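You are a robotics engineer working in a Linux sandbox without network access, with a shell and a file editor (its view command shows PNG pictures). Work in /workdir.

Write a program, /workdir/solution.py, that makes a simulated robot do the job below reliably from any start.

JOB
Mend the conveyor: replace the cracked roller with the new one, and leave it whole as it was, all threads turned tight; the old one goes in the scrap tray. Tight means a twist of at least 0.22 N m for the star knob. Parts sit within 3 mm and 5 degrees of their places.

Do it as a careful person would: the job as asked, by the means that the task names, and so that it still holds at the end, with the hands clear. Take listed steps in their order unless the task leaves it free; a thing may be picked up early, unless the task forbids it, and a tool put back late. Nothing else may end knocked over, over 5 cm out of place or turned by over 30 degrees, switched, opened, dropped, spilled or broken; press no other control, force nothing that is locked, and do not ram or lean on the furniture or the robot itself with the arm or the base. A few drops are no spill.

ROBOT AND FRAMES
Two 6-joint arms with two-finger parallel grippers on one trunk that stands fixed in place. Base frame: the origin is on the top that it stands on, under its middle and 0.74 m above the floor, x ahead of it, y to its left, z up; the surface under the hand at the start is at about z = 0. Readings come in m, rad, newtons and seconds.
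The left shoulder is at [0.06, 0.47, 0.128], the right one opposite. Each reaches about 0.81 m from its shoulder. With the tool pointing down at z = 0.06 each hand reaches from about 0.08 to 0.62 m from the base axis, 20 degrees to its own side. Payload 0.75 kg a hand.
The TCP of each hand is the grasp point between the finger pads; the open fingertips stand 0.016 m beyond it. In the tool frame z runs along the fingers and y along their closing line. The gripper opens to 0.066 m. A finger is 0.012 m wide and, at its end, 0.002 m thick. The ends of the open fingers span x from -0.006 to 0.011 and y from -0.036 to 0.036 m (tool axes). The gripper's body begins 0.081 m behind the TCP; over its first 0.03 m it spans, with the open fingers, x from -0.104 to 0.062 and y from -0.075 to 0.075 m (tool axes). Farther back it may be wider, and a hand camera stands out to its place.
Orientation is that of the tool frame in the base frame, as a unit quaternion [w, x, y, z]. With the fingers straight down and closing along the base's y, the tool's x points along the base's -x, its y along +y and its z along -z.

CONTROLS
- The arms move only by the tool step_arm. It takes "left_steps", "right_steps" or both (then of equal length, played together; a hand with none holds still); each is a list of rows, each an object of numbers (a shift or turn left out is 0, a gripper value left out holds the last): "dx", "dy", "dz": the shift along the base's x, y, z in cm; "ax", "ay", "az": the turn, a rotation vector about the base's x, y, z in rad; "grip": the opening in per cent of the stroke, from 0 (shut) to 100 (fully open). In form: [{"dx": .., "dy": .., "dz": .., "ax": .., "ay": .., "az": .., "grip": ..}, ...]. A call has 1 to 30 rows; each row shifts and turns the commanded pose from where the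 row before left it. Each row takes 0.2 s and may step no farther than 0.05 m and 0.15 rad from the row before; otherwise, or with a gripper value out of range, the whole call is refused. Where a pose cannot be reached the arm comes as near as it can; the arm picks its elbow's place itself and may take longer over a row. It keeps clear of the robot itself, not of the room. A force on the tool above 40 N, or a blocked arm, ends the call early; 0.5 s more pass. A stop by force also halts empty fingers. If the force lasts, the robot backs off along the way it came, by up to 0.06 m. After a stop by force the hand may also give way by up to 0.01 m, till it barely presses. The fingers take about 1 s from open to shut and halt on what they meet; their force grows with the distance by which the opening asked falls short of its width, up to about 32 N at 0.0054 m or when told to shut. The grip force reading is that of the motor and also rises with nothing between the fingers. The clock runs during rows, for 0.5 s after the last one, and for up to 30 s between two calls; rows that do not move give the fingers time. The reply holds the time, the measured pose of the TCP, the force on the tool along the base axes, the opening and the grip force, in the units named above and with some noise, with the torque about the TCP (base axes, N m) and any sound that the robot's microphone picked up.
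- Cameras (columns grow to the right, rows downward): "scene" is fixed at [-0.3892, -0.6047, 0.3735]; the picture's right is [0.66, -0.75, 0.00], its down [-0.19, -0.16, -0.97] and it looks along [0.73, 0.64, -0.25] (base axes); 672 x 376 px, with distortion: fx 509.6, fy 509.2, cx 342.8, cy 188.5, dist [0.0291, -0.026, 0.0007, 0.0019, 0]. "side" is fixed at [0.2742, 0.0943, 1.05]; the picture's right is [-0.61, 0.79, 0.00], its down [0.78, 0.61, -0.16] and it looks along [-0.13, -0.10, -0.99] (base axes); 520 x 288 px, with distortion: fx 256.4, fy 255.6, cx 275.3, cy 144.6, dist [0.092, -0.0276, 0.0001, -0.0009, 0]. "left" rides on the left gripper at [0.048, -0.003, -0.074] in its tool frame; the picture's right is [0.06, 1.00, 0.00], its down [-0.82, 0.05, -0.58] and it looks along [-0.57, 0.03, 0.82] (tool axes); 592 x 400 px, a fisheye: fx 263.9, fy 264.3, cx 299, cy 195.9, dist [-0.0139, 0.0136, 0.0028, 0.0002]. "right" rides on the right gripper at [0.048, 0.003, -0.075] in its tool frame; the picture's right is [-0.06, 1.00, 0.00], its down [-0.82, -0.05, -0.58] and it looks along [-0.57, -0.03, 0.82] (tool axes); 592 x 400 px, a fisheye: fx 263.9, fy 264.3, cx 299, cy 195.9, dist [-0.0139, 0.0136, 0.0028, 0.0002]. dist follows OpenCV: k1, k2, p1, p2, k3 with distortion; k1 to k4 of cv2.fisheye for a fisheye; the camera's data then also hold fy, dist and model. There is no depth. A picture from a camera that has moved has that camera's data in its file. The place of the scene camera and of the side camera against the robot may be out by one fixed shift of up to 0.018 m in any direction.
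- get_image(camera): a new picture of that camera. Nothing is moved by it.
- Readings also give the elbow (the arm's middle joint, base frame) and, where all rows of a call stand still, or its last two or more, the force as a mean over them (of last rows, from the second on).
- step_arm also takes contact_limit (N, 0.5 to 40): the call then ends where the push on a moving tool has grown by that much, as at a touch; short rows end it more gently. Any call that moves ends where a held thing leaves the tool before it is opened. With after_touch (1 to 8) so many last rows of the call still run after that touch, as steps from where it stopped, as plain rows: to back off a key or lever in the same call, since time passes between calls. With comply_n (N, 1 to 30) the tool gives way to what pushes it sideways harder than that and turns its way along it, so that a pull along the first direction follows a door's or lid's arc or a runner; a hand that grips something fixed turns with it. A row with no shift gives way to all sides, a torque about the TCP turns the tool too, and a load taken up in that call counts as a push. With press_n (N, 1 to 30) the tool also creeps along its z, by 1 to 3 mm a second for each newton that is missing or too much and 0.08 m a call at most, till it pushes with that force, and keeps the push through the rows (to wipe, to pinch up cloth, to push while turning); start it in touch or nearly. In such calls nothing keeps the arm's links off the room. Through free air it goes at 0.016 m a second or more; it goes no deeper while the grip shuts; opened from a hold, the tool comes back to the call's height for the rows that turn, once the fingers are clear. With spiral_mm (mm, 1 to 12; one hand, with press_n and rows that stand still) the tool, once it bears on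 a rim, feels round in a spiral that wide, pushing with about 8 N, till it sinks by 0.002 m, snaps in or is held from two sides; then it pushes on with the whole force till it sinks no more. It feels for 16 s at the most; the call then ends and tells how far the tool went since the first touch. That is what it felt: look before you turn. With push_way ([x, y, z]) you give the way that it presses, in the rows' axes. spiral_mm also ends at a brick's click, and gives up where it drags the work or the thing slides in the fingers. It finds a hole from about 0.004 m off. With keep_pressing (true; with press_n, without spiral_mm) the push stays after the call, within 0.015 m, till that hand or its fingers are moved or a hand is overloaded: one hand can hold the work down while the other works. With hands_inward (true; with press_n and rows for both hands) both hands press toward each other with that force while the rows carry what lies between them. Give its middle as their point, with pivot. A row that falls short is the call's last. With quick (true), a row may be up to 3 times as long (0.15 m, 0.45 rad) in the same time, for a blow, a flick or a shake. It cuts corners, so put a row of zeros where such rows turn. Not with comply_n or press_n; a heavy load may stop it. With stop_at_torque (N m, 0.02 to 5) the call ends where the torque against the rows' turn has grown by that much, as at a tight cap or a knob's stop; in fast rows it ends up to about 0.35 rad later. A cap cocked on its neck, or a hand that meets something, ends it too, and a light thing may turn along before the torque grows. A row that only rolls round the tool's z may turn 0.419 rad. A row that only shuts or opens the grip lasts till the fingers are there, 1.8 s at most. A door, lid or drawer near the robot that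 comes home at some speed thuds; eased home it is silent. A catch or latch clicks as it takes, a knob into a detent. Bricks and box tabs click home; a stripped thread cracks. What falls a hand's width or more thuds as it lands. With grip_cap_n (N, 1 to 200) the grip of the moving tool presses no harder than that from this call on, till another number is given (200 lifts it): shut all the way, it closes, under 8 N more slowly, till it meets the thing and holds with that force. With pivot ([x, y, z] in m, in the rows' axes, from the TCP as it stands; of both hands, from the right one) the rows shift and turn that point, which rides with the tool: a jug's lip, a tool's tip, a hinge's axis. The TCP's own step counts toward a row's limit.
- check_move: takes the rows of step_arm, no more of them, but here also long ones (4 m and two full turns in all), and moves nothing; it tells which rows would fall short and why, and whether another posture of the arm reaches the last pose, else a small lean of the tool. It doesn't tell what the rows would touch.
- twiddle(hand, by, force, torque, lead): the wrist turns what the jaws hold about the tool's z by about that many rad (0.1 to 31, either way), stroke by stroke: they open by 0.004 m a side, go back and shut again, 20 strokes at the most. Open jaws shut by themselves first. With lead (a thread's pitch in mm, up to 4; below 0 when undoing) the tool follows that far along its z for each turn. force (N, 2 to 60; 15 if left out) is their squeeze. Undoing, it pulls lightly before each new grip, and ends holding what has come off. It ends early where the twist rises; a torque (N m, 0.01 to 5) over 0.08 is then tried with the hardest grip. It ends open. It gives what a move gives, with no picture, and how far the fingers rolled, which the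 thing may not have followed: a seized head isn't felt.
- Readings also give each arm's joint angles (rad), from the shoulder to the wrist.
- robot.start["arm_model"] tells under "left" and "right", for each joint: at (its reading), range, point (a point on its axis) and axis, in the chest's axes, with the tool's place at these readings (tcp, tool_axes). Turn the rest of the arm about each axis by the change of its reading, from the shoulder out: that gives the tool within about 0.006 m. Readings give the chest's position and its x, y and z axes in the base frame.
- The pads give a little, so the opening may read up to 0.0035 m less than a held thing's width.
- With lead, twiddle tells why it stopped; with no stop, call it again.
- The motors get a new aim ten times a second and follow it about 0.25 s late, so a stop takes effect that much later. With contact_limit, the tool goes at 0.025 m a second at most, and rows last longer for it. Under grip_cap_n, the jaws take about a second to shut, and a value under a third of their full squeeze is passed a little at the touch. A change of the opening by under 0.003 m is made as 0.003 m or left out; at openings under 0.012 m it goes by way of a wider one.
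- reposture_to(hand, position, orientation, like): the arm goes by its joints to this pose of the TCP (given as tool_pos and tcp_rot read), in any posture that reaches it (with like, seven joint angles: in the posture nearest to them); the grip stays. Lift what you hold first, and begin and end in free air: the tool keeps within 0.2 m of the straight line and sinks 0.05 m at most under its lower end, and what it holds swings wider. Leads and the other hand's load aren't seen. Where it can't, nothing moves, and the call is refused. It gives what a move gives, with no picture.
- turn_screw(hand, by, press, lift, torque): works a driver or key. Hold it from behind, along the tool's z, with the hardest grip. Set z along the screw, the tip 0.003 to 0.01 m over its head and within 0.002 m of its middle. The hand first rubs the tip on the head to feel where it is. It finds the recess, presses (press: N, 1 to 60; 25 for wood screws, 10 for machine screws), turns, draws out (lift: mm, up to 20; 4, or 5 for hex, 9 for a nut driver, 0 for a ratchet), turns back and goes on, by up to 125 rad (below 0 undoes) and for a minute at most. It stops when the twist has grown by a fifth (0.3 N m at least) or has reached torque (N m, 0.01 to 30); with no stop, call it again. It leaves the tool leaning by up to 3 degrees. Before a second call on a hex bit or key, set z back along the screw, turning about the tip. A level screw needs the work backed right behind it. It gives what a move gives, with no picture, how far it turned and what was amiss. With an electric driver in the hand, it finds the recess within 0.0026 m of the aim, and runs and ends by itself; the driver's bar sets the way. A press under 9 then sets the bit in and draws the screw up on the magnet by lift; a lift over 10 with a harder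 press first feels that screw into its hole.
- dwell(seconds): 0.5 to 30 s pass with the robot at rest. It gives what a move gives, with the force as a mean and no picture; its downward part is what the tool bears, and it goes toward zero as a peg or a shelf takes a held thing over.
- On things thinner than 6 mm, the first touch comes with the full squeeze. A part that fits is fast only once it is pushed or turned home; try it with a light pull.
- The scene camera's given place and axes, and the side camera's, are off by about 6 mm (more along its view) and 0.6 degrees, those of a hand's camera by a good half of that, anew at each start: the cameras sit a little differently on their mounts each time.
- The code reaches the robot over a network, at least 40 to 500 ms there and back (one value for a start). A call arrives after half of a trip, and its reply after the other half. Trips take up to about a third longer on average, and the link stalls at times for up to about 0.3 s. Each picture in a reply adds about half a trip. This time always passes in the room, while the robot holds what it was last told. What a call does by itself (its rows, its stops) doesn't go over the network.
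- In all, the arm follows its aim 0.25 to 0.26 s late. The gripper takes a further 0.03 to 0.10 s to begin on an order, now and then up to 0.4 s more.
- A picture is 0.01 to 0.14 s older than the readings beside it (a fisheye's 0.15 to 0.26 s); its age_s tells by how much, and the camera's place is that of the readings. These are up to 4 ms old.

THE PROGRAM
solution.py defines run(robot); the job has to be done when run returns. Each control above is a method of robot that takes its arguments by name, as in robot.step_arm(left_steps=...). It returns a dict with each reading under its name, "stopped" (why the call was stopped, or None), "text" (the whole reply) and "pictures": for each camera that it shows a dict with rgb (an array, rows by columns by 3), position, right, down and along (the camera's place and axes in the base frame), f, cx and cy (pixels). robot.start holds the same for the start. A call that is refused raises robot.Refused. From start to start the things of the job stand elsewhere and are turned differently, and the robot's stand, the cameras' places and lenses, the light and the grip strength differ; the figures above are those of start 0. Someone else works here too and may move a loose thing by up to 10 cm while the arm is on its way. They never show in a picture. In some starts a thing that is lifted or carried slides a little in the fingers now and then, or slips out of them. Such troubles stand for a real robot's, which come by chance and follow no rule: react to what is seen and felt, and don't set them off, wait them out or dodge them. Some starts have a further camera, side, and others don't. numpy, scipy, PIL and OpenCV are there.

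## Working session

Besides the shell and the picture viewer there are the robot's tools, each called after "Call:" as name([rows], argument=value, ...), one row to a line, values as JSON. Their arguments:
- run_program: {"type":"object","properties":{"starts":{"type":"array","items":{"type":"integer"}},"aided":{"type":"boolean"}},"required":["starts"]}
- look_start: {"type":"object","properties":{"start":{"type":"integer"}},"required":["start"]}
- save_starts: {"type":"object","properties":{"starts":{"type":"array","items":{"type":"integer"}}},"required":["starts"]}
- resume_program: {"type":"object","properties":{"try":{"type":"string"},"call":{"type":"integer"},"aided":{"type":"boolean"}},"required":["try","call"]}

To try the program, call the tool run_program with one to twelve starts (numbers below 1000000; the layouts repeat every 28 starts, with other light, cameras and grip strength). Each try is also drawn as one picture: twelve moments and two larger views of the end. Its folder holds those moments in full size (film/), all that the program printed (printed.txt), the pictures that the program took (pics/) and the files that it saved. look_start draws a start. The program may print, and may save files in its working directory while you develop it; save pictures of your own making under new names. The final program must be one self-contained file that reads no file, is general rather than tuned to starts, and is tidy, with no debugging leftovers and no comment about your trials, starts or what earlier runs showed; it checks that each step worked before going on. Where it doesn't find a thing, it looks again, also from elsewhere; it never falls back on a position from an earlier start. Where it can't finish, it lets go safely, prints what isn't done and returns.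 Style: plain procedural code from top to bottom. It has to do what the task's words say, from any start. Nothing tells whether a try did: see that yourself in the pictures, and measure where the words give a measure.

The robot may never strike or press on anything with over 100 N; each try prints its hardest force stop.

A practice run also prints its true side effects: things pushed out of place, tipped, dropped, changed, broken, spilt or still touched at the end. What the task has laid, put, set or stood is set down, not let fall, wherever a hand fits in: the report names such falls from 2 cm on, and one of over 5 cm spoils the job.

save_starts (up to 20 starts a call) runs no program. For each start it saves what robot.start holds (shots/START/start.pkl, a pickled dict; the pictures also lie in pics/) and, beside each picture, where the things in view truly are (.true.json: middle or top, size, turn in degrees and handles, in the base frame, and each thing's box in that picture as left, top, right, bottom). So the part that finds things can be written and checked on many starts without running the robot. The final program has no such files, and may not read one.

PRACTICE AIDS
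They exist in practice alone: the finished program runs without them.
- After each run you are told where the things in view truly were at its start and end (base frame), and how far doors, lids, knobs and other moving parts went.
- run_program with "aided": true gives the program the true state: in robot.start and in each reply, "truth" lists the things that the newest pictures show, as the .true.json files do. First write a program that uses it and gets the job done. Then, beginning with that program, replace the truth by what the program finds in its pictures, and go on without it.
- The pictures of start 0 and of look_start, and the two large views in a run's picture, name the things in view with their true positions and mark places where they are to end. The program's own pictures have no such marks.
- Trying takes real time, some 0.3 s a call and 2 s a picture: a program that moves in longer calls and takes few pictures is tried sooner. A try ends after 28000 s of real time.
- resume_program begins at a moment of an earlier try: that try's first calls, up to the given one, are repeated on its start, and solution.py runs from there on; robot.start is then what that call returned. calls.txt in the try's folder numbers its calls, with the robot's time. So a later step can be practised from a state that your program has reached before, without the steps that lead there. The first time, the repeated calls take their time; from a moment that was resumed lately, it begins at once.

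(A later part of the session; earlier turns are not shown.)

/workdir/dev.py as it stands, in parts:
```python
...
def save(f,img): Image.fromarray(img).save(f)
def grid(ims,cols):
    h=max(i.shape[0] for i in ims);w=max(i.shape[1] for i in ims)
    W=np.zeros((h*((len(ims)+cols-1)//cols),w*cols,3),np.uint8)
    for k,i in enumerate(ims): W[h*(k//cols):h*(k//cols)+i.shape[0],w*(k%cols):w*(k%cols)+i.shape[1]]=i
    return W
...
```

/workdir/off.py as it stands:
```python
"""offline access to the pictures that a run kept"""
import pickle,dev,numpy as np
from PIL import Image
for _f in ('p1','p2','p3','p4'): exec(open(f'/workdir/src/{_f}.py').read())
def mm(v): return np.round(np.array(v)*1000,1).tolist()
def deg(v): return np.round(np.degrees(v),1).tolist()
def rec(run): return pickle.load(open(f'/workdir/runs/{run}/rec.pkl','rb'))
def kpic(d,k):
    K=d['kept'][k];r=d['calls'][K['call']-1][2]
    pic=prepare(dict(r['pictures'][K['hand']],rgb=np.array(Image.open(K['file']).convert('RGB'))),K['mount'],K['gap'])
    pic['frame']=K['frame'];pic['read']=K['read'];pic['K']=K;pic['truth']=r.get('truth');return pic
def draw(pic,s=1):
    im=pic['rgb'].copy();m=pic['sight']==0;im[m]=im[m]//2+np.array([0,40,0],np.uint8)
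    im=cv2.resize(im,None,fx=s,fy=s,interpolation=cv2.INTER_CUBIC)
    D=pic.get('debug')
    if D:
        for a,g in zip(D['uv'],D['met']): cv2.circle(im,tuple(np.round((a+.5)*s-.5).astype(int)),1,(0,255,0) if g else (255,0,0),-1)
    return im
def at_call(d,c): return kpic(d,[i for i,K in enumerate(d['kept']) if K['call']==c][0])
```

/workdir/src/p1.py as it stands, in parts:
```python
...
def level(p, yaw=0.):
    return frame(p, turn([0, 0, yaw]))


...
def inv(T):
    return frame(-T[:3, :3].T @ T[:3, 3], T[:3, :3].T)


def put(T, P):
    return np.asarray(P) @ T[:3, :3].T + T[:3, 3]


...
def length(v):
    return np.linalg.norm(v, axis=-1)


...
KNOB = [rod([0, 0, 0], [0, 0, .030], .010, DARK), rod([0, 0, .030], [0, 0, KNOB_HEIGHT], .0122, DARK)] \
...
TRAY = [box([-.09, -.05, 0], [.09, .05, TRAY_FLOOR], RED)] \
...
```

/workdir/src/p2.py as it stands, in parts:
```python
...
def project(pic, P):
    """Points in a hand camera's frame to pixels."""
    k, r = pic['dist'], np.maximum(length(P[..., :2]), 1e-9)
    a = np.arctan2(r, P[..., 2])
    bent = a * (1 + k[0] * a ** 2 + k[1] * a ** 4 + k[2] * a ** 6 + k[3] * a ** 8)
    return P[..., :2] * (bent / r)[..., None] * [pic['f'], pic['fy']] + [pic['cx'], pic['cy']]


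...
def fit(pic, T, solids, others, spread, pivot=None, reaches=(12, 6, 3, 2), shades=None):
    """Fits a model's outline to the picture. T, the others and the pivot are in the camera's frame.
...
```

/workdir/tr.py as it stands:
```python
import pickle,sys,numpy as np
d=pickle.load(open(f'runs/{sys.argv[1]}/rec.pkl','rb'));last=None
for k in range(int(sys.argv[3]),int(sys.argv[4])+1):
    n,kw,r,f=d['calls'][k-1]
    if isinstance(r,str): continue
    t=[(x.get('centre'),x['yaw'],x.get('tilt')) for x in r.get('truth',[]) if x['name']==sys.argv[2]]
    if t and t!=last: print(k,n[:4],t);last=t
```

```bash
cd /workdir; for s in 35; do awk '/===== put_on far knob/{f=1} f' runs/019_start$s/o.txt | head -120 | cut -c1-190; done
```

```text
330 510.0 ===== put_on far knob
330 510.0 choose 2 of 5 room 21.1 stretch 334.2 lean [0.0, 0.0]
331 511.3 travel left room 36.1 [[122.0, 66.8, 128.8], [-76.8, 190.4, 131.0]]
334 515.0 locate left 238 0.94 [-6.2, 2.6, 3.1] [-0.5, 1.0, 0.7] at [-258.0, 106.6, 128.7] roll -1.0
334 515.0 look far knob 0.15 [-5.2, 3.6, -0.2] [-0.0, 0.0, 1.0] True
334 515.0 spot far knob 0.25 0.15 [-82.2, 194.2, 1.4] 0.6
334 515.0 spot far knob 0.12 0 [-20.0, 88.0, 0.0] 0.0
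334 515.0 spot far knob 0.06 0 [20.0, 72.0, 0.0] 0.0
334 515.0 choose 4 of 9 room 92.4 stretch 394.5 lean [0.0, 0.0]
335 519.5 travel left room 65.1 [[-76.9, 191.8, 127.9], [-76.8, 190.4, 170.0]]
337 521.9 spot far knob 0.3 0.54 [-82.5, 192.3, -1.1] -0.4
337 521.9 spot far knob 0.12 0 [-36.0, 72.0, 0.0] 0.0
337 521.9 choose 4 of 9 room 109.0 stretch 394.5 lean [0.0, 0.0]
338 524.7 travel left room 90.8 [[-75.5, 190.9, 173.3], [-76.8, 190.4, 170.0]]
341 532.8 spot far knob 0.31 0.68 [-80.5, 190.4, 0.7] 0.9
341 532.8 choose 2 of 5 room 28.1 stretch 335.8 lean [0.0, 0.0]
342 534.7 travel left room 74.5 [[-75.9, 191.8, 168.6], [-80.5, 190.4, 131.0]]
344 536.6 look far knob 0.67 [-0.9, 0.3, 1.2] [0.0, -0.1, -0.8] False
345 538.9 choose 2 of 5 room 27.5 stretch 336.3 lean [0.0, 0.0]
346 539.8 travel left room 33.3 [[-80.4, 191.1, 126.4], [-81.4, 190.8, 91.0]]
348 541.0 look far knob 0.82 [0.1, 0.6, -1.0] [0.1, -0.2, 71.7] False
348 541.0 choose 1 of 5 room 27.9 stretch 335.4 lean [0.0, 0.0]
350 544.5   settle [0.3, -1.2, -0.4] [-0.1, 0.1, -0.1] 2
352 547.8   settle [0.4, -0.5, -0.6] [-0.1, 0.2, -0.0] 1
353 549.0 grasped far knob 29.9 30.0
355 551.5 travel left room 18.6 [[-82.0, 190.0, 135.0], [251.5, 83.2, 144.8]]
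359 564.3 locate left 375 0.93 [-1.8, 0.8, 2.6] [-1.1, 0.9, 0.5] at [76.6, 0.8, 143.3] roll -2.7
359 564.3 held far knob 29 0.63 [-1.3, 1.2, 0.6] [0.8, -0.3, -73.1] is [-0.7, 0.8, 47.2]
360 569.2   settle [1.4, -0.7, -0.1] [-0.2, -0.1, -0.3] 1
361 569.2 locate left 447 0.88 [-1.9, 0.3, 3.6] [-1.4, 0.6, 0.6] at [70.6, -1.1, 126.4] roll -1.4
361 569.2 held far knob 38 0.73 [0.2, -0.2, -0.6] [0.7, 0.1, -69.7] is [-0.6, 0.6, 46.6]
366 578.1   settle [-0.2, -0.3, 0.3] [0.2, 0.0, -0.1] 4
367 579.3   lower 13.7 [-1.7, 1.6, 13.8] [ 0.3 -0.8  1.4]
368 580.4   lower 9.7 [0.3, 0.7, 11.4] [-1.   2.1  0.6]
369 581.6   lower 5.7 [-0.3, 0.3, 6.6] [ 1.  -0.2  3.3]
370 582.6   lower 1.7 [0.5, 0.5, 5.6] [0.3 3.1 9.4]
370 582.6 home far knob 5.6 [0.6, 0.4, 5.6]
371 584.2   settle [0.0, -0.9, 0.9] [-0.2, 0.0, -0.1] 0
372 584.2 locate left 361 0.88 [-2.2, -0.1, 3.4] [-1.4, 0.7, 0.7] at [71.2, -0.2, 123.7] roll -0.2
372 584.2 held far knob 37 0.79 [0.5, -0.6, -0.2] [1.8, 1.6, -71.8] is [-0.1, -0.0, 46.4]
377 593.7   settle [0.1, 0.6, -0.6] [0.2, 0.0, -0.0] 4
378 594.7   lower 14.6 [-0.2, -0.5, 14.7] [0.7 0.  2.5]
379 595.7   lower 10.6 [0.0, -0.8, 10.2] [ 0.2 -0.5  1.1]
380 596.7   lower 6.6 [0.3, -0.6, 6.9] [-0.2  0.   2.3]
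381 597.8   lower 2.6 [0.8, -0.0, 6.2] [-1.4  3.4  9. ]
381 597.8 home far knob 6.2 [0.9, -0.0, 6.2]
382 599.4   settle [1.1, -0.1, -0.6] [-0.1, -0.0, -0.1] 0
383 599.4 locate left 315 0.88 [-2.2, -0.8, 3.3] [-1.1, 0.9, 0.5] at [71.4, -0.2, 125.1] roll 1.1
383 599.4 held far knob 27 0.57 [0.7, 0.1, -1.4] [1.6, 3.7, -13.3] is [0.6, 0.1, 45.0]
385 603.1   settle [0.4, -0.3, 0.2] [-0.1, -0.0, 0.0] 2
386 604.3   lower 13.8 [-0.1, 0.6, 14.0] [0.3 0.3 2.1]
387 605.3   lower 9.8 [0.2, -0.1, 10.3] [ 0.4 -0.1  1.4]
388 606.4   lower 5.8 [0.3, 0.3, 7.0] [-0.8  2.  10.1]
389 607.4   lower 1.8 [0.3, 0.2, 3.1] [ 0.1 -0.5  7.8]
390 608.4   lower -2.2 [0.4, -0.2, 3.1] [-2.8  8.2 15. ]
390 608.4 home far knob 3.1 [2.3, -0.5, 3.1]
392 611.3   settle [-1.3, 1.1, -1.1] [0.3, 0.4, -0.3] 1
393 611.3 locate left 264 0.81 [-2.2, -0.5, 3.9] [-1.1, 0.8, 0.5] at [71.2, 2.3, 124.8] roll 1.3
393 611.3 held far knob 31 0.66 [-0.1, -1.4, 0.7] [-2.4, 1.7, -60.6] is [0.5, -1.4, 45.6]
398 619.9   settle [0.2, -0.4, -1.3] [0.1, -0.0, -0.0] 4
399 621.2   lower 15.3 [1.0, -0.1, 19.0] [-0.4  2.6  9.7]
400 622.2   lower 11.3 [5.5, -0.9, 17.3] [ 1.7  0.7 14.6]
401 623.2   lower 7.3 [7.7, -1.7, 16.4] [ 3.1 -0.1 15.5]
401 623.2 home far knob 16.4 [6.9, -2.5, 16.4]
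403 625.9   settle [-1.2, -0.2, 0.0] [0.1, 0.2, 0.0] 1
404 625.9 locate left 224 0.73 [-1.2, 0.1, 4.0] [-0.8, 0.9, 0.9] at [74.9, 3.5, 124.0] roll 2.4
404 625.9 held far knob 25 0.6 [-7.0, 0.2, -0.1] [4.0, -3.4, -69.6] is [-6.5, -1.2, 45.5]
410 643.9   settle [0.1, 0.5, -0.4] [0.4, 0.2, 0.2] 4
411 645.1   lower 14.4 [-1.2, 1.9, 11.5] [-0.2 -0.9  1.4]
412 646.4   lower 10.4 [-0.8, -0.3, 8.6] [-1.5  2.7 -0.6]
413 647.8   lower 6.4 [-1.0, -1.5, 8.0] [ 1.6 -2.3 10.6]
414 648.8   lower 2.4 [-1.0, -1.2, 7.9] [-0.3 -0.4 14.6]
414 648.8 home far knob 7.9 [-0.8, 0.2, 7.9]
417 652.7   settle [0.8, 0.8, 0.2] [-0.1, 0.0, -0.0] 2
418 652.7 locate left 401 0.96 [-1.4, 0.8, 2.9] [-1.1, 1.0, 0.7] at [72.5, -2.9, 122.8] roll -2.6
418 652.7 held far knob 32 0.76 [-2.6, 0.2, 0.4] [-0.0, -3.2, -3.2] is [-9.1, -1.0, 45.9]
421 657.0   settle [-0.3, 0.2, 0.0] [-0.1, -0.0, 0.2] 3
422 658.6   lower 14.0 [-0.6, 1.3, 10.4] [ 0.6 -0.1  0.6]
423 659.9   lower 10.0 [0.6, -0.9, 9.6] [-0.6  2.8  0.2]
424 661.1   lower 6.0 [-0.9, 0.8, 5.4] [ 1.5 -4.1 -0.5]
425 662.5   lower 2.0 [0.6, 0.6, 4.4] [-3.3  5.3  5. ]
426 663.8   lower -2.0 [0.3, 1.4, 0.7] [-3.   6.5  8.2]
426 663.8 home far knob 0.7 [0.2, -0.5, 0.7]
427 666.7 STOP stopped in row 7 (left hand): the torque grew by the amount asked; the commanded pose is now the measured one [ 0.2 -1.9  0.1] -0.08
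428 667.5 turned 1.1 rise 6.0 [-7.5, -1.2, 55.8] gap 25.5 twist 0.0 lag 2.7 [-2.6  5.5 -0.2]
429 668.5 pull 5.0 0.1 [ -1.5   1.7 -15.7]
433 674.2   settle [-1.0, 0.4, 1.7] [-0.0, 0.1, -0.1] 2
435 678.9 turned 5.7 rise 5.1 [1.3, -0.4, 49.5] gap 30.1 twist 0.05 lag 13.0 [ 3.  -6.8 -7.7]
436 683.2   settle [-0.6, -0.4, 0.1] [-0.1, -0.1, -0.0] 0
438 687.9 turned 5.59 rise 4.2 [1.9, 1.6, 50.5] gap 30.4 twist 0.07 lag 11.0 [ 1.7 -0.7 -0.4]
440 693.1   settle [0.1, 0.2, 0.1] [-0.1, 0.1, 0.1] 1
442 697.8 turned 5.58 rise 3.3 [0.8, -0.4, 49.2] gap 30.1 twist 0.02 lag 16.0 [ 4.4 -7.4 -0.3]
444 703.0   settle [0.3, 0.4, 0.3] [0.2, -0.2, -0.0] 1
446 707.6 turned 5.58 rise 2.4 [2.3, 1.3, 48.2] gap 30.1 twist 0.05 lag 11.0 [0.2 0.4 1.2]
448 713.0   settle [0.9, -0.1, -0.4] [0.3, -0.2, -0.3] 1
450 717.5 turned 5.59 rise 1.6 [1.0, -0.0, 48.5] gap 30.6 twist 0.02 lag 9.0 [ 2.8 -4.3 -0.5]
452 722.7   settle [0.4, -0.5, 0.5] [-0.2, 0.1, 0.4] 1
455 732.8 turned 5.6 rise 0.7 [1.2, 1.7, 44.8] gap 30.6 twist 0.02 lag 2.0 [0.5 1.1 3.5]
457 738.3   settle [0.5, 0.3, 0.1] [-0.1, 0.0, 0.2] 1
459 745.2 STOP stopped in row 26 (left hand): the torque grew by the amount asked; the commanded pose is now the measured one [ 0.2  0.5 -0.2] -0.16
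460 746.0 turned 3.6 rise 0.1 [1.4, 2.0, 46.4] gap 30.8 twist -0.02 lag -0.1 [0.2 0.7 0.6]
461 746.8 turned 0.01 rise 0.1 [1.4, 2.1, 46.3] gap 30.8 twist 0.19 lag 34.9 [ 0.   0.8 -0.1]
462 747.6 turned 0.05 rise 0.1 [1.5, 2.1, 46.3] gap 30.8 twist 0.31 lag 35.9 [-0.4  0.3 -0.1]
463 748.5 turned 0.04 rise 0.1 [1.5, 2.1, 46.3] gap 30.8 twist 0.31 lag 43.9 [-0.6  0.9 -0.1]
464 749.3 turned 0.05 rise 0.1 [1.5, 2.0, 46.4] gap 30.8 twist 0.36 lag 46.9 [-0.3  0.7 -0.7]
465 750.1 turned 0.02 rise 0.1 [1.6, 2.1, 46.3] gap 30.8 twist 0.37 lag 43.9 [-1.4  0.2  0. ]
469 755.4 travel left room 38.1 [[253.7, 84.1, 148.2], [251.9, 82.7, 146.0]]
471 762.1 locate left 435 0.94 [-1.4, 1.1, 2.4] [-1.0, 1.0, 0.6] at [72.8, 1.6, 146.6] roll -2.7
471 762.1 check far knob 0.59 [0.4, -0.2, 0.0] [0.1, 0.0, 59.5]
471 762.1 ===== put_on near knob
471 762.1 choose 2 of 5 room 63.6 stretch 380.7 lean [0.0, 0.0]
472 764.1 travel left room 31.3 [[252.6, 83.8, 146.7], [-76.3, 139.1, 131.0]]
475 773.0 look near knob 0.85 [4.5, -1.2, -0.1] [-0.1, -0.1, -0.1] False
476 775.0 choose 2 of 5 room 60.0 stretch 380.1 lean [0.0, 0.0]
477 775.9 travel left room 33.3 [[-74.9, 140.0, 129.9], [-71.8, 137.9, 91.0]]
479 777.1 look near knob 0.68 [-0.1, 0.6, -0.4] [-0.1, 0.1, 0.6] False
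479 777.1 choose 2 of 5 room 60.1 stretch 379.4 lean [0.0, 0.0]
481 780.2   settle [0.9, 0.4, -0.8] [0.2, -0.2, -0.3] 2
482 782.4   settle [-0.7, 0.2, -0.2] [-0.0, 0.1, 0.3] 0
483 783.6 grasped near knob 29.4 28.2
```

```bash
cd /workdir; for s in 28 35 40 41; do echo == $s; grep -E "home|held .*knob" runs/019_start$s/o.txt | cut -c1-150; done; grep -n "spiral" -r old src *.py | head
```

```text
== 28
65 131.4 held near knob 45 0.92 [1.9, -0.9, -2.0] [0.9, -1.3, -50.5] is [2.3, 0.0, 44.2]
117 237.4 held far knob 42 0.93 [2.0, -0.7, -1.2] [0.5, -1.0, -66.5] is [1.3, 1.2, 43.2]
238 411.7 home new roller -0.5 [0.3, 0.7, -0.5]
271 455.0 home far guide -0.7 [0.5, -0.4, -0.7]
300 495.0 home near guide -0.6 [-0.8, 0.5, -0.6]
321 522.4 held far knob 37 0.92 [-0.5, 0.9, 0.8] [-0.4, -0.9, 0.6] is [-0.3, 1.3, 45.7]
323 524.6 held far knob 34 0.83 [-0.1, -0.1, -0.2] [0.1, -0.4, 0.3] is [-0.3, 1.2, 45.5]
333 537.4 home far knob 1.3 [-0.7, -0.7, 1.3]
393 652.3 held near knob 36 0.88 [-0.9, 1.4, 0.1] [0.0, -1.4, 1.0] is [-1.2, 0.7, 46.7]
395 654.9 held near knob 37 0.9 [0.0, -0.1, -0.1] [0.1, -0.2, -1.1] is [-1.2, 0.6, 46.6]
403 664.8 home near knob 1.7 [-0.2, -1.4, 1.7]
== 35
68 129.8 held near knob 27 0.57 [1.2, -0.1, 0.1] [-0.1, 0.6, 6.1] is [0.1, 1.4, 46.9]
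126 244.9 held far knob 39 0.75 [-0.0, -0.1, -0.6] [0.3, -1.0, -45.3] is [0.0, -0.5, 45.5]
249 410.2 home new roller 0.2 [0.1, 0.6, 0.2]
287 459.7 home far guide -3.2 [0.9, 0.2, -3.1]
326 505.3 home near guide -1.0 [0.1, 0.5, -1.0]
359 564.3 held far knob 29 0.63 [-1.3, 1.2, 0.6] [0.8, -0.3, -73.1] is [-0.7, 0.8, 47.2]
361 569.2 held far knob 38 0.73 [0.2, -0.2, -0.6] [0.7, 0.1, -69.7] is [-0.6, 0.6, 46.6]
370 582.6 home far knob 5.6 [0.6, 0.4, 5.6]
372 584.2 held far knob 37 0.79 [0.5, -0.6, -0.2] [1.8, 1.6, -71.8] is [-0.1, -0.0, 46.4]
381 597.8 home far knob 6.2 [0.9, -0.0, 6.2]
383 599.4 held far knob 27 0.57 [0.7, 0.1, -1.4] [1.6, 3.7, -13.3] is [0.6, 0.1, 45.0]
390 608.4 home far knob 3.1 [2.3, -0.5, 3.1]
393 611.3 held far knob 31 0.66 [-0.1, -1.4, 0.7] [-2.4, 1.7, -60.6] is [0.5, -1.4, 45.6]
401 623.2 home far knob 16.4 [6.9, -2.5, 16.4]
404 625.9 held far knob 25 0.6 [-7.0, 0.2, -0.1] [4.0, -3.4, -69.6] is [-6.5, -1.2, 45.5]
414 648.8 home far knob 7.9 [-0.8, 0.2, 7.9]
418 652.7 held far knob 32 0.76 [-2.6, 0.2, 0.4] [-0.0, -3.2, -3.2] is [-9.1, -1.0, 45.9]
426 663.8 home far knob 0.7 [0.2, -0.5, 0.7]
489 794.5 held near knob 35 0.81 [-1.4, 0.8, -0.2] [-0.2, -0.1, -0.9] is [-2.2, 0.9, 46.0]
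492 798.1 held near knob 34 0.79 [-0.1, -0.1, 0.2] [0.2, -0.1, 0.1] is [-2.3, 0.8, 46.2]
500 808.1 home near knob 0.5 [0.2, 1.7, 0.5]
== 40
62 119.9 held near knob 37 0.86 [1.6, -0.1, -0.3] [0.2, -0.1, 5.4] is [0.5, 1.0, 45.5]
116 227.5 held far knob 35 0.85 [1.2, -1.0, -1.3] [0.9, -1.1, -76.4] is [1.1, 0.7, 44.7]
244 400.7 home new roller -0.0 [0.2, 0.1, -0.0]
278 441.0 home far guide -1.0 [0.3, 0.2, -1.1]
310 476.8 home near guide -1.0 [-0.6, 0.5, -1.0]
329 501.0 held far knob 34 0.83 [0.7, 0.5, 1.4] [0.8, -2.0, -0.2] is [0.3, 0.5, 47.9]
333 505.4 held far knob 33 0.79 [0.0, -0.1, -0.3] [0.1, -0.4, 0.4] is [0.3, 0.4, 47.6]
343 517.9 home far knob 1.3 [-0.1, -1.1, 1.3]
398 623.4 held near knob 38 0.83 [-2.1, -0.3, -1.0] [1.4, -0.5, -68.6] is [-2.0, 0.2, 45.3]
400 627.7 held near knob 36 0.84 [0.0, 0.4, 0.8] [0.5, 1.6, -75.6] is [-2.0, 0.5, 46.1]
406 637.3 home near knob 0.5 [-1.7, 1.4, 0.5]
== 41
63 144.2 held near knob 48 0.87 [2.1, -0.7, -1.4] [0.9, -0.8, -55.9] is [1.7, 0.4, 44.1]
114 263.5 held far knob 38 0.9 [2.0, -0.8, -1.0] [0.3, -0.7, -72.8] is [1.9, 1.0, 45.0]
229 460.3 home new roller 0.6 [0.1, 0.6, 0.6]
262 514.3 home far guide 0.5 [0.3, -0.3, 0.4]
307 587.7 home near guide 15.0 [1.0, 1.9, 14.9]
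320 606.0 home near guide 0.8 [-1.0, -0.1, 0.8]
341 639.4 held far knob 38 0.88 [-0.8, 1.2, 0.2] [0.1, -1.4, -71.7] is [-0.6, 1.5, 46.4]
343 644.9 held far knob 37 0.86 [-0.4, -0.2, 0.5] [0.3, -0.3, -0.6] is [-1.1, 1.2, 46.9]
350 657.9 home far knob 5.5 [0.0, 0.5, 5.5]
353 661.2 held far knob 40 0.93 [0.1, 0.0, 0.1] [-0.0, 0.3, 0.1] is [-0.9, 1.3, 47.0]
358 670.0 home far knob 5.1 [0.1, 0.4, 5.1]
361 673.3 held far knob 36 0.86 [-1.5, -0.0, 0.4] [0.1, -2.1, -2.1] is [-2.4, 1.2, 47.4]
370 689.6 home far knob 6.5 [3.1, 1.2, 6.6]
373 693.0 held far knob 39 1.0 [0.6, -0.3, -0.2] [0.3, 1.0, 0.4] is [-1.8, 0.9, 47.2]
383 711.1 home far knob 1.9 [-1.8, -0.3, 1.9]
447 846.1 held near knob 43 0.98 [0.3, 1.5, 1.3] [-0.1, -1.6, 0.1] is [3.5, 1.1, 50.3]
449 848.9 held near knob 42 0.95 [-0.2, 0.0, 0.2] [-0.0, -0.3, -0.1] is [3.3, 1.2, 50.5]
458 862.5 home near knob 1.4 [-0.7, -1.0, 1.4]
```

```bash
cd /workdir; cat > solution.py <<'EOF'
def run(robot):
    s = robot.start
    hand = 'left' if s['left_finger_gap'] < .04 else 'right'
    print(hand, s[hand + '_tool_pos'], s[hand + '_contact_force'], s['time'])
    r = robot.step_arm(**{hand + '_steps': [{'dz': 0}] * 3}, press_n=5, spiral_mm=3)
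    print(r['stopped']); print(r['text'][:900])
    print(r[hand + '_tool_pos'], r[hand + '_contact_force'], r['time'])
    robot.get_image(camera=hand)
EOF
```

```text
(no output)
```

Call:
resume_program(try="019_start35", call=370, aided=true)

```text
start 35: the program ran to its end; ended at 588 s after 2 calls; force stops 0; side effects: rl knob0 is still touched; picture: runs/020_start35/film.png
truly, at the start (base frame, m): yellow roller middle [0.18, 0.17, 0.046], turned -90.0 degrees; yellow roller middle [0.18, 0.11, 0.046], turned -90.0 degrees; new roller middle [0.253, -0.111, 0.016], turned 78.0 degrees; yellow roller middle [0.18, -0.01, 0.046], turned -90.0 degrees; side guide middle [0.25, 0.08, 0.063], turned -90.0 degrees; side guide middle [0.11, 0.08, 0.063], turned 90.0 degrees; star knob middle [0.252, 0.079, 0.075], turned -90.0 degrees; star knob middle [0.108, 0.079, 0.075], turned -90.0 degrees; cracked roller middle [0.18, 0.05, 0.046], turned -90.0 degrees; scrap top [0.267, 0.385, 0.004], turned -113.0 degrees; scrap tray middle [0.267, 0.385, 0.018], turned -113.0 degrees; leaflet middle [0.46, -0.017, 0.133], turned -94.0 degrees
truly, at the end (base frame, m): yellow roller middle [0.18, 0.17, 0.046], turned -90.0 degrees; yellow roller middle [0.18, 0.11, 0.046], turned -90.0 degrees; new roller middle [0.18, 0.05, 0.045], turned 90.0 degrees; yellow roller middle [0.18, -0.01, 0.046], turned -90.0 degrees; side guide middle [0.25, 0.08, 0.063], turned -90.0 degrees; side guide middle [0.11, 0.08, 0.063], turned 90.0 degrees; star knob middle [0.251, 0.079, 0.081], turned -136.0 degrees; star knob middle [-0.078, 0.134, 0.021], turned -71.0 degrees; cracked roller middle [0.273, 0.385, 0.02], turned 157.0 degrees; scrap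 top [0.267, 0.385, 0.004], turned -113.0 degrees; leaflet middle [0.46, -0.017, 0.133], turned -94.0 degrees; scrap tray middle [0.267, 0.385, 0.018], turned -113.0 degrees
left [0.2536, 0.0823, 0.1086] [-1.7, 3.4, 10.0] 582.6
stopped in row 3 (left hand): it sank and bears again, or is held from two sides; the commanded pose is now the measured one
time: 587.9
left_tool_pos: [0.2523, 0.0839, 0.1057]
left_tcp_rot: [-0.001, 0.452, 0.892, 0.018]
left_contact_force: [-0.8, 1.1, -3.1]
left_mean force: [-1.82, 4.04, 7.09]
left_ft_torque: [-0.06, 0.04, -0.01]
left_finger_gap: 0.0299
left_grasp_force: 29.5
left_joint angles: [1.121, 0.316, 0.0, 1.559, -0.028, 1.293, 0.19]
left_elbow: [0.1251, 0.3352, 0.395]
right_tool_pos: [0.2477, -0.3759, 0.2353]
right_tcp_rot: [0.014, -0.012, 1.0, 0.006]
right_contact_force: [0.9, -0.3, 0.7]
right_mean force: [-0.08, -0.02, -0.05]
right_ft_torque: [-0.02, 0.02, 0.01]
right_finger_gap: 0.0658
right_grasp_force: 0.1
right_joint angles: [0.466, -0.515, 0.0, 2.032, 0.0, 1.595, 0.44]
right_elbow: [-0.0261, -0.513, 0.418]
left joints allow a turn about the tool's z of: [3.142, -2.793]
the left tool went since the first touch: [-0.0014, 0.0017, -0.0032]
chest position: [0.0, -0.0002, 0.128]
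chest axes: [[1.0, 
[0.2523, 0.0839, 0.1057] [-0.8, 1.1, -3.1] 587.9
```

```bash
cd /workdir; cat > solution.py <<'EOF'
def run(robot):
    s = robot.start
    hand = 'left' if s['left_finger_gap'] < .04 else 'right'
    print(hand, s[hand + '_tool_pos'], s[hand + '_contact_force'], s['time'])
    r = robot.step_arm(**{hand + '_steps': [{'dz': 0}] * 3}, press_n=5, spiral_mm=3)
    print(r['stopped']); print([l for l in r['text'].split('\n') if 'since' in l])
    print(r[hand + '_tool_pos'], r[hand + '_contact_force'], r['time'],r[hand+'_finger_gap'])
    robot.get_image(camera=hand)
EOF
```

```text
(no output)
```

Call:
resume_program(try="019_start41", call=370, aided=true)

```text
start 41: the program ran to its end; ended at 701 s after 2 calls; force stops 0; side effects: rl knob0 is still touched; picture: runs/021_start41/film.png
truly, at the start (base frame, m): yellow roller middle [0.28, 0.07, 0.046], turned -90.0 degrees; yellow roller middle [0.28, 0.01, 0.046], turned -90.0 degrees; new roller middle [0.299, -0.187, 0.016], turned 75.0 degrees; yellow roller middle [0.28, -0.11, 0.046], turned -90.0 degrees; side guide middle [0.35, -0.02, 0.063], turned -90.0 degrees; side guide middle [0.21, -0.02, 0.063], turned 90.0 degrees; star knob middle [0.352, -0.021, 0.075], turned -90.0 degrees; star knob middle [0.208, -0.021, 0.075], turned -90.0 degrees; cracked roller middle [0.28, -0.05, 0.046], turned -90.0 degrees; scrap top [0.364, 0.227, 0.004], turned -95.0 degrees; scrap tray middle [0.364, 0.227, 0.018], turned -95.0 degrees; leaflet middle [0.564, 0.004, 0.133], turned -95.0 degrees
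truly, at the end (base frame, m): yellow roller middle [0.28, 0.07, 0.046], turned -90.0 degrees; yellow roller middle [0.28, 0.01, 0.046], turned -90.0 degrees; new roller middle [0.28, -0.05, 0.045], turned 90.0 degrees; yellow roller middle [0.28, -0.11, 0.046], turned -90.0 degrees; side guide middle [0.35, -0.02, 0.063], turned -90.0 degrees; side guide middle [0.21, -0.02, 0.063], turned 90.0 degrees; star knob middle [0.351, -0.021, 0.081], turned -138.0 degrees; star knob middle [0.034, -0.134, 0.021], turned -1.0 degrees; cracked roller middle [0.363, 0.227, 0.02], turned 176.0 degrees; scrap top [0.364, 0.227, 0.004], turned -95.0 degrees; leaflet middle [0.564, 0.004, 0.133], turned -95.0 degrees; scrap tray middle [0.364, 0.227, 0.018], turned -95.0 degrees
right [0.3562, -0.0196, 0.1136] [-3.4, -5.5, 14.5] 689.6
stopped in row 3 (right hand): it sank and bears again, or is held from two sides; the commanded pose is now the measured one
['the right tool went since the first touch: [-0.0048, -0.0007, -0.005]']
[0.3512, -0.0202, 0.1086] [2.6, 4.2, 8.2] 699.8 0.0299
```

Call:
resume_program(try="019_start35", call=414, aided=true)

```text
start 35: the program ran to its end; ended at 654 s after 2 calls; force stops 0; side effects: rl knob0 is still touched; picture: runs/022_start35/film.png
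truly, at the start (base frame, m): yellow roller middle [0.18, 0.17, 0.046], turned -90.0 degrees; yellow roller middle [0.18, 0.11, 0.046], turned -90.0 degrees; new roller middle [0.253, -0.111, 0.016], turned 78.0 degrees; yellow roller middle [0.18, -0.01, 0.046], turned -90.0 degrees; side guide middle [0.25, 0.08, 0.063], turned -90.0 degrees; side guide middle [0.11, 0.08, 0.063], turned 90.0 degrees; star knob middle [0.252, 0.079, 0.075], turned -90.0 degrees; star knob middle [0.108, 0.079, 0.075], turned -90.0 degrees; cracked roller middle [0.18, 0.05, 0.046], turned -90.0 degrees; scrap top [0.267, 0.385, 0.004], turned -113.0 degrees; scrap tray middle [0.267, 0.385, 0.018], turned -113.0 degrees; leaflet middle [0.46, -0.017, 0.133], turned -94.0 degrees
truly, at the end (base frame, m): yellow roller middle [0.18, 0.17, 0.046], turned -90.0 degrees; yellow roller middle [0.18, 0.11, 0.046], turned -90.0 degrees; new roller middle [0.18, 0.05, 0.045], turned 90.0 degrees; yellow roller middle [0.18, -0.01, 0.046], turned -90.0 degrees; side guide middle [0.249, 0.08, 0.063], turned -90.0 degrees; side guide middle [0.11, 0.08, 0.063], turned 90.0 degrees; star knob middle [0.253, 0.08, 0.081], turned 9.0 degrees; star knob middle [-0.078, 0.134, 0.021], turned -71.0 degrees; cracked roller middle [0.273, 0.385, 0.02], turned 157.0 degrees; scrap top [0.267, 0.385, 0.004], turned -113.0 degrees; leaflet middle [0.46, -0.017, 0.133], turned -94.0 degrees; scrap tray middle [0.267, 0.385, 0.018], turned -113.0 degrees
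left [0.2536, 0.0826, 0.11] [-1.2, 0.2, 15.7] 648.8
stopped in row 3 (left hand): it sank and bears again, or is held from two sides; the commanded pose is now the measured one
['the left tool went since the first touch: [0.0014, -0.002, -0.0052]']
[0.2552, 0.0804, 0.1052] [-1.1, 0.9, -2.1] 653.8 0.0292
```

```bash
cd /workdir; for s in 28 40; do echo == $s; awk '/===== scrap/{f=1} /===== put_in new/{f=0} f' runs/019_start$s/o.txt | cut -c1-170; done; grep -h "spot scrap" runs/019*/o.txt
```

```text
== 28
170 315.3 ===== scrap cracked roller
171 316.2 travel right room 34.7 [[302.8, -284.4, 76.5], [250.0, -380.0, 240.0]]
173 320.9 choose 0 of 378 room 14.5 stretch 568.2 lean [0.0, 0.0]
174 322.3 travel left room 26.6 [[246.4, 377.5, 245.5], [234.2, -53.6, 99.0]]
177 327.1 locate left 250 0.91 [0.4, -5.8, 2.6] [-2.5, 1.2, 1.2] at [-0.3, -29.8, 98.4] roll -1.2
177 327.1 choose 0 of 378 room 14.5 stretch 566.8 lean [0.0, 0.0]
180 331.2   settle [0.2, -1.5, 1.6] [-0.6, -0.2, -0.0] 2
184 337.6   settle [0.7, 0.8, 3.4] [-0.0, -0.2, -0.0] 2
185 338.7 grasped cracked roller 30.1 30.6
186 340.8 choose 1 of 2 room 100.3 stretch 465.5 lean [0.0, 0.0]
187 341.7 travel left room 17.0 [[233.7, -54.5, 90.0], [311.3, 151.6, 160.0]]
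191 347.4 locate left 100 0.93 [2.2, -7.3, 2.5] [-2.4, 1.0, 1.5] at [78.4, 173.1, 158.0] roll 0.1
191 347.4 look scrap tray 0.68 [-2.5, 2.0, -4.1] [0.3, 0.3, 0.5] True
191 347.4 choose 0 of 18 room 3.6 stretch 364.6 lean [0.1, -0.2]
192 349.0 travel left room 46.4 [[312.8, 148.9, 157.0], [370.2, 290.6, 85.4]]
195 355.8 held cracked roller 74 1.0 [-0.2, -0.9, -0.6] [-0.0, 0.3, 0.2] is [-0.9, -0.0, 4.0]
196 355.8 look scrap tray 1.0 [-6.5, -3.4, 4.2] [0.1, 0.4, -0.7] False
196 355.8 choose 0 of 18 room 3.0 stretch 362.4 lean [-0.0, 0.0]
197 358.5   settle [0.7, 1.1, 0.2] [0.1, 0.4, 0.2] 1
198 359.6   lower 9.8 [-1.0, -0.4, 9.0] [-1.5  0.4  0.3]
199 360.9   lower 5.8 [1.6, 0.5, 7.0] [ 0.9 -0.6  0.8]
200 362.2   lower 1.8 [0.2, 0.0, 2.6] [ 0.6 -0.8  1.5]
201 363.3   lower -2.2 [1.6, -0.9, 1.7] [-1.2  0.7 15.1]
201 363.3 laid cracked roller 1.7
== 40
165 290.5 ===== scrap cracked roller
166 291.3 travel right room 22.1 [[128.1, -137.4, 75.7], [250.0, -380.0, 240.0]]
169 298.0 choose 374 of 378 room -0.1 stretch 566.6 lean [23.1, -24.8]
170 299.2 travel left room 26.0 [[247.2, 382.0, 241.7], [284.4, -134.3, 105.0]]
172 305.1 locate left 231 0.97 [0.6, -0.6, -1.7] [0.5, 2.0, 0.5] at [-41.1, -5.9, 91.9] roll 1.5
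172 305.1 choose 374 of 378 room -0.1 stretch 563.3 lean [23.1, -24.8]
175 309.0   settle [0.9, -0.7, 3.6] [-0.6, 0.0, 0.1] 2
179 314.4   settle [3.6, 3.1, -3.1] [0.6, 0.1, 0.5] 2
179 314.4 TROUBLE the fingers do not get round the cracked roller
179 314.4 ===== scrap cracked roller
182 318.5 choose 374 of 378 room -0.1 stretch 563.3 lean [23.1, -24.8]
183 319.6 travel left room 26.0 [[278.8, -135.2, 105.0], [284.4, -134.3, 105.0]]
187 322.9 locate left 220 0.98 [1.3, -0.8, -2.4] [0.4, 1.8, 0.5] at [-40.0, -8.6, 88.7] roll 1.5
187 322.9 choose 374 of 378 room -0.1 stretch 563.5 lean [23.1, -24.8]
189 325.8   settle [-0.1, -0.4, 1.2] [-0.2, -0.2, 0.0] 2
193 331.3   settle [1.6, 2.1, -3.9] [0.3, 0.3, 0.3] 2
194 332.3 grasped cracked roller 30.7 31.9
195 334.4 choose 0 of 2 room 86.2 stretch 569.9 lean [0.0, 0.0]
196 335.2 travel left room 21.6 [[303.1, -150.4, 105.0], [314.9, 10.8, 160.0]]
199 339.2 look scrap tray 0.98 [1.7, 1.5, -1.2] [-0.1, -0.1, 1.2] False
199 339.2 choose 1 of 18 room 8.1 stretch 492.6 lean [-3.7, 23.1]
200 340.4 travel left room 48.2 [[319.2, 12.6, 161.7], [312.8, 138.2, 94.8]]
202 343.1 held cracked roller 54 0.86 [-0.9, 3.7, -2.3] [-0.2, 1.2, 0.4] is [17.7, -0.2, 16.8]
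203 343.1 look scrap tray 0.96 [0.4, 0.3, -2.9] [0.3, -0.0, -1.0] False
203 343.1 choose 1 of 18 room 7.2 stretch 485.0 lean [-3.3, 22.1]
205 346.7   settle [-0.4, 1.3, -4.5] [0.4, 0.4, -0.1] 1
206 348.4   lower 14.5 [0.7, 0.6, 11.3] [-0.8 -0.3 -0.2]
207 349.8   lower 10.5 [0.6, -0.4, 11.0] [ 3.4 -4.6 -1.8]
208 351.6   lower 6.5 [-0.4, 0.7, 3.0] [ 0.7 -0.7  0.2]
209 352.5   lower 2.5 [-0.5, 0.7, 0.7] [-1.5  2.8  2.8]
210 353.7   lower -1.5 [0.2, 0.1, 0.1] [-0.9 -0.2  9.8]
211 354.7   lower -5.5 [0.3, -0.1, -0.1] [-1.5 -0.3 17.8]
211 354.7 laid cracked roller -0.1
18 22.7 spot scrap tray 0.84 0.74 [371.7, 288.9, -13.1] 119.3
19 21.7 spot scrap tray 0.83 0.91 [271.9, 392.0, -5.4] 66.4
18 19.6 spot scrap tray 0.98 0.69 [303.0, 160.3, -17.7] 99.1
19 28.3 spot scrap tray 0.82 0.72 [374.2, 229.3, -10.1] 84.9
```

```bash
cd /workdir; python3 tr.py 019_start28 'cracked roller' 186 215; python3 tr.py 019_start28 'scrap tray' 186 200; ls runs/019_start28; cat > t16.py <<'EOF'
exec(open('off.py').read())
def note(*a): pass
d=rec('019_start28');ims=[]
for c in (191,196):
    pic=at_call(d,c);K=pic['K'];print(K['frame'][:3,3])
    t=[x for x in pic['truth'] if x['name']=='scrap tray'][0];print(t)
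    T0=level(np.r_[t['centre'][:2],0],np.radians(t['yaw']))
    T,c,s=fit(pic,inv(pic['frame'])@T0,TRAY,[],np.array([.008,.008,.01,.02,.02,.1]),None,(30,15,7,3,2))
    print(mm((pic['frame']@T)[:3,3]),c,s)
    ims.append(draw(pic,1))
dev.save('v/m.png',dev.grid(ims,2))
EOF
python3 t16.py
```

```text
186 step [([0.23, -0.051, 0.068], -90.0, 2)]
187 repo [([0.23, -0.051, 0.069], -90.0, 2)]
188 step [([0.23, -0.051, 0.084], -90.0, 2)]
189 step [([0.31, 0.153, 0.161], -146.0, 3)]
190 step [([0.308, 0.152, 0.152], -146.0, 3)]
193 step [([0.366, 0.297, 0.074], 31.0, 4)]
194 step [([0.367, 0.296, 0.086], 31.0, 5)]
197 step [([0.358, 0.292, 0.032], 30.0, 4)]
198 step [([0.357, 0.293, 0.027], 30.0, 4)]
199 step [([0.36, 0.293, 0.025], 30.0, 4)]
200 step [([0.359, 0.293, 0.021], 30.0, 4)]
201 step [([0.36, 0.292, 0.02], 30.0, 4)]
202 step [([0.355, 0.289, 0.02], 30.0, 26)]
203 step [([0.342, 0.281, 0.02], 30.0, 79)]
186 step [([0.36, 0.293, 0.018], -60.0, 0)]
calls.txt
film
film.png
o.txt
pics
printed.txt
rec.pkl
solution.py
[0.28367026 0.1883307  0.22830298]
{'name': 'scrap tray', 'centre': [0.36, 0.293, 0.018], 'size': [0.18, 0.1, 0.035], 'yaw': -60.0, 'tilt': 0, 'foot_top_z': [0.0, 0.035]}
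[367.1, 291.8, -4.7] 106 0.6794871794871795
[0.39578683 0.25211296 0.16353026]
{'name': 'scrap tray', 'centre': [0.36, 0.293, 0.018], 'size': [0.18, 0.1, 0.035], 'yaw': -60.0, 'tilt': 0, 'foot_top_z': [0.0, 0.035]}
[362.5, 287.8, 0.1] 64 0.7901234567901234
```

View /workdir/v/m.png

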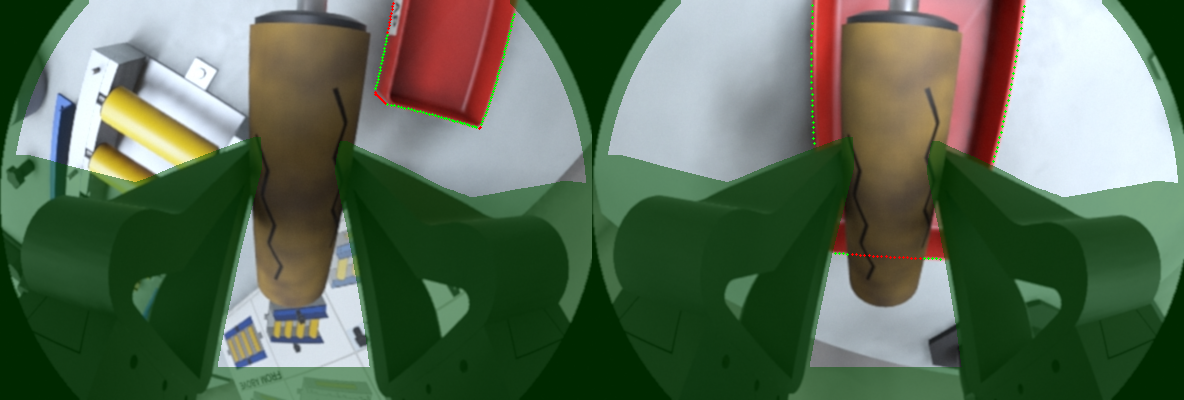

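```bash
cd /workdir; grep -hE "(look|check|spot) .*knob" runs/019*/o.txt | awk '{print $1,$3,$4,$5,$6,$7}' | tr '\n' ';'; cat > t17.py <<'EOF'
exec(open('off.py').read())
def note(*a): pass
ims=[]
for run,c in (('019_start35',334),('019_start35',337),('019_start35',341),('019_start35',344),('019_start35',479),('019_start35',471)):
    d=rec(run);pic=at_call(d,c);K=pic['K']
    t=min([x for x in pic['truth'] if x['name']=='star knob'],key=lambda x:length(x['centre']-K['read'][:3,3]))
    T0=inv(pic['frame'])@level(np.r_[t['centre'][:2],t['centre'][2]-.021],np.radians(t['yaw']));sp=np.array([.005,.005,.008,.01,.01,.3])
    best=max([fit(pic,T0@level([0,0,0],a),KNOB,[],sp,None,(16,8,4,2,2)) for a in np.radians([0,18,36,54])],key=lambda f:f[1])
    T,n,s=fit(pic,best[0],KNOB,[],sp,None,(2,2));print(c,n,s,pic['bright'])
    uv=project(pic,put(T,[0,0,.03]));S=3
    pic['sight']=pic['sight']*0+255
    im=draw(pic,S);x,y=np.round(uv*S).astype(int);im=np.pad(im,((200,200),(200,200),(0,0)));ims.append(im[y:y+400,x:x+400])
dev.save('v/m.png',dev.grid(ims,3))
EOF
python3 t17.py
```

```text
307 look far knob 0.98 [-2.4,;311 look far knob 0.96 [-0.6,;376 check far knob 0.94 [-0.5,;380 look near knob 0.98 [-4.3,;384 look near knob 0.98 [-0.0,;450 check near knob 0.85 [-0.2,;334 look far knob 0.15 [-5.2,;334 spot far knob 0.25 0.15;334 spot far knob 0.12 0;334 spot far knob 0.06 0;337 spot far knob 0.3 0.54;337 spot far knob 0.12 0;341 spot far knob 0.31 0.68;344 look far knob 0.67 [-0.9,;348 look far knob 0.82 [0.1,;471 check far knob 0.59 [0.4,;475 look near knob 0.85 [4.5,;479 look near knob 0.68 [-0.1,;542 check near knob 0.75 [0.3,;317 look far knob 0.9 [-4.2,;321 look far knob 0.88 [-0.7,;384 check far knob 0.88 [0.0,;387 look near knob 0.92 [-5.9,;391 look near knob 0.88 [0.5,;451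 check near knob 0.9 [-0.6,;328 look far knob 0.98 [-1.5,;332 look far knob 0.98 [-0.7,;429 check far knob 0.91 [-0.5,;433 look near knob 0.98 [0.6,;437 look near knob 0.88 [-0.5,;504 check near knob 0.88 [-0.2,;334 16 0.3076923076923077 186.0
337 32 0.5614035087719298 201.0
341 36 0.6792452830188679 209.0
344 34 0.68 193.0
479 32 0.6666666666666666 220.0
471 23 0.45098039215686275 187.0
```

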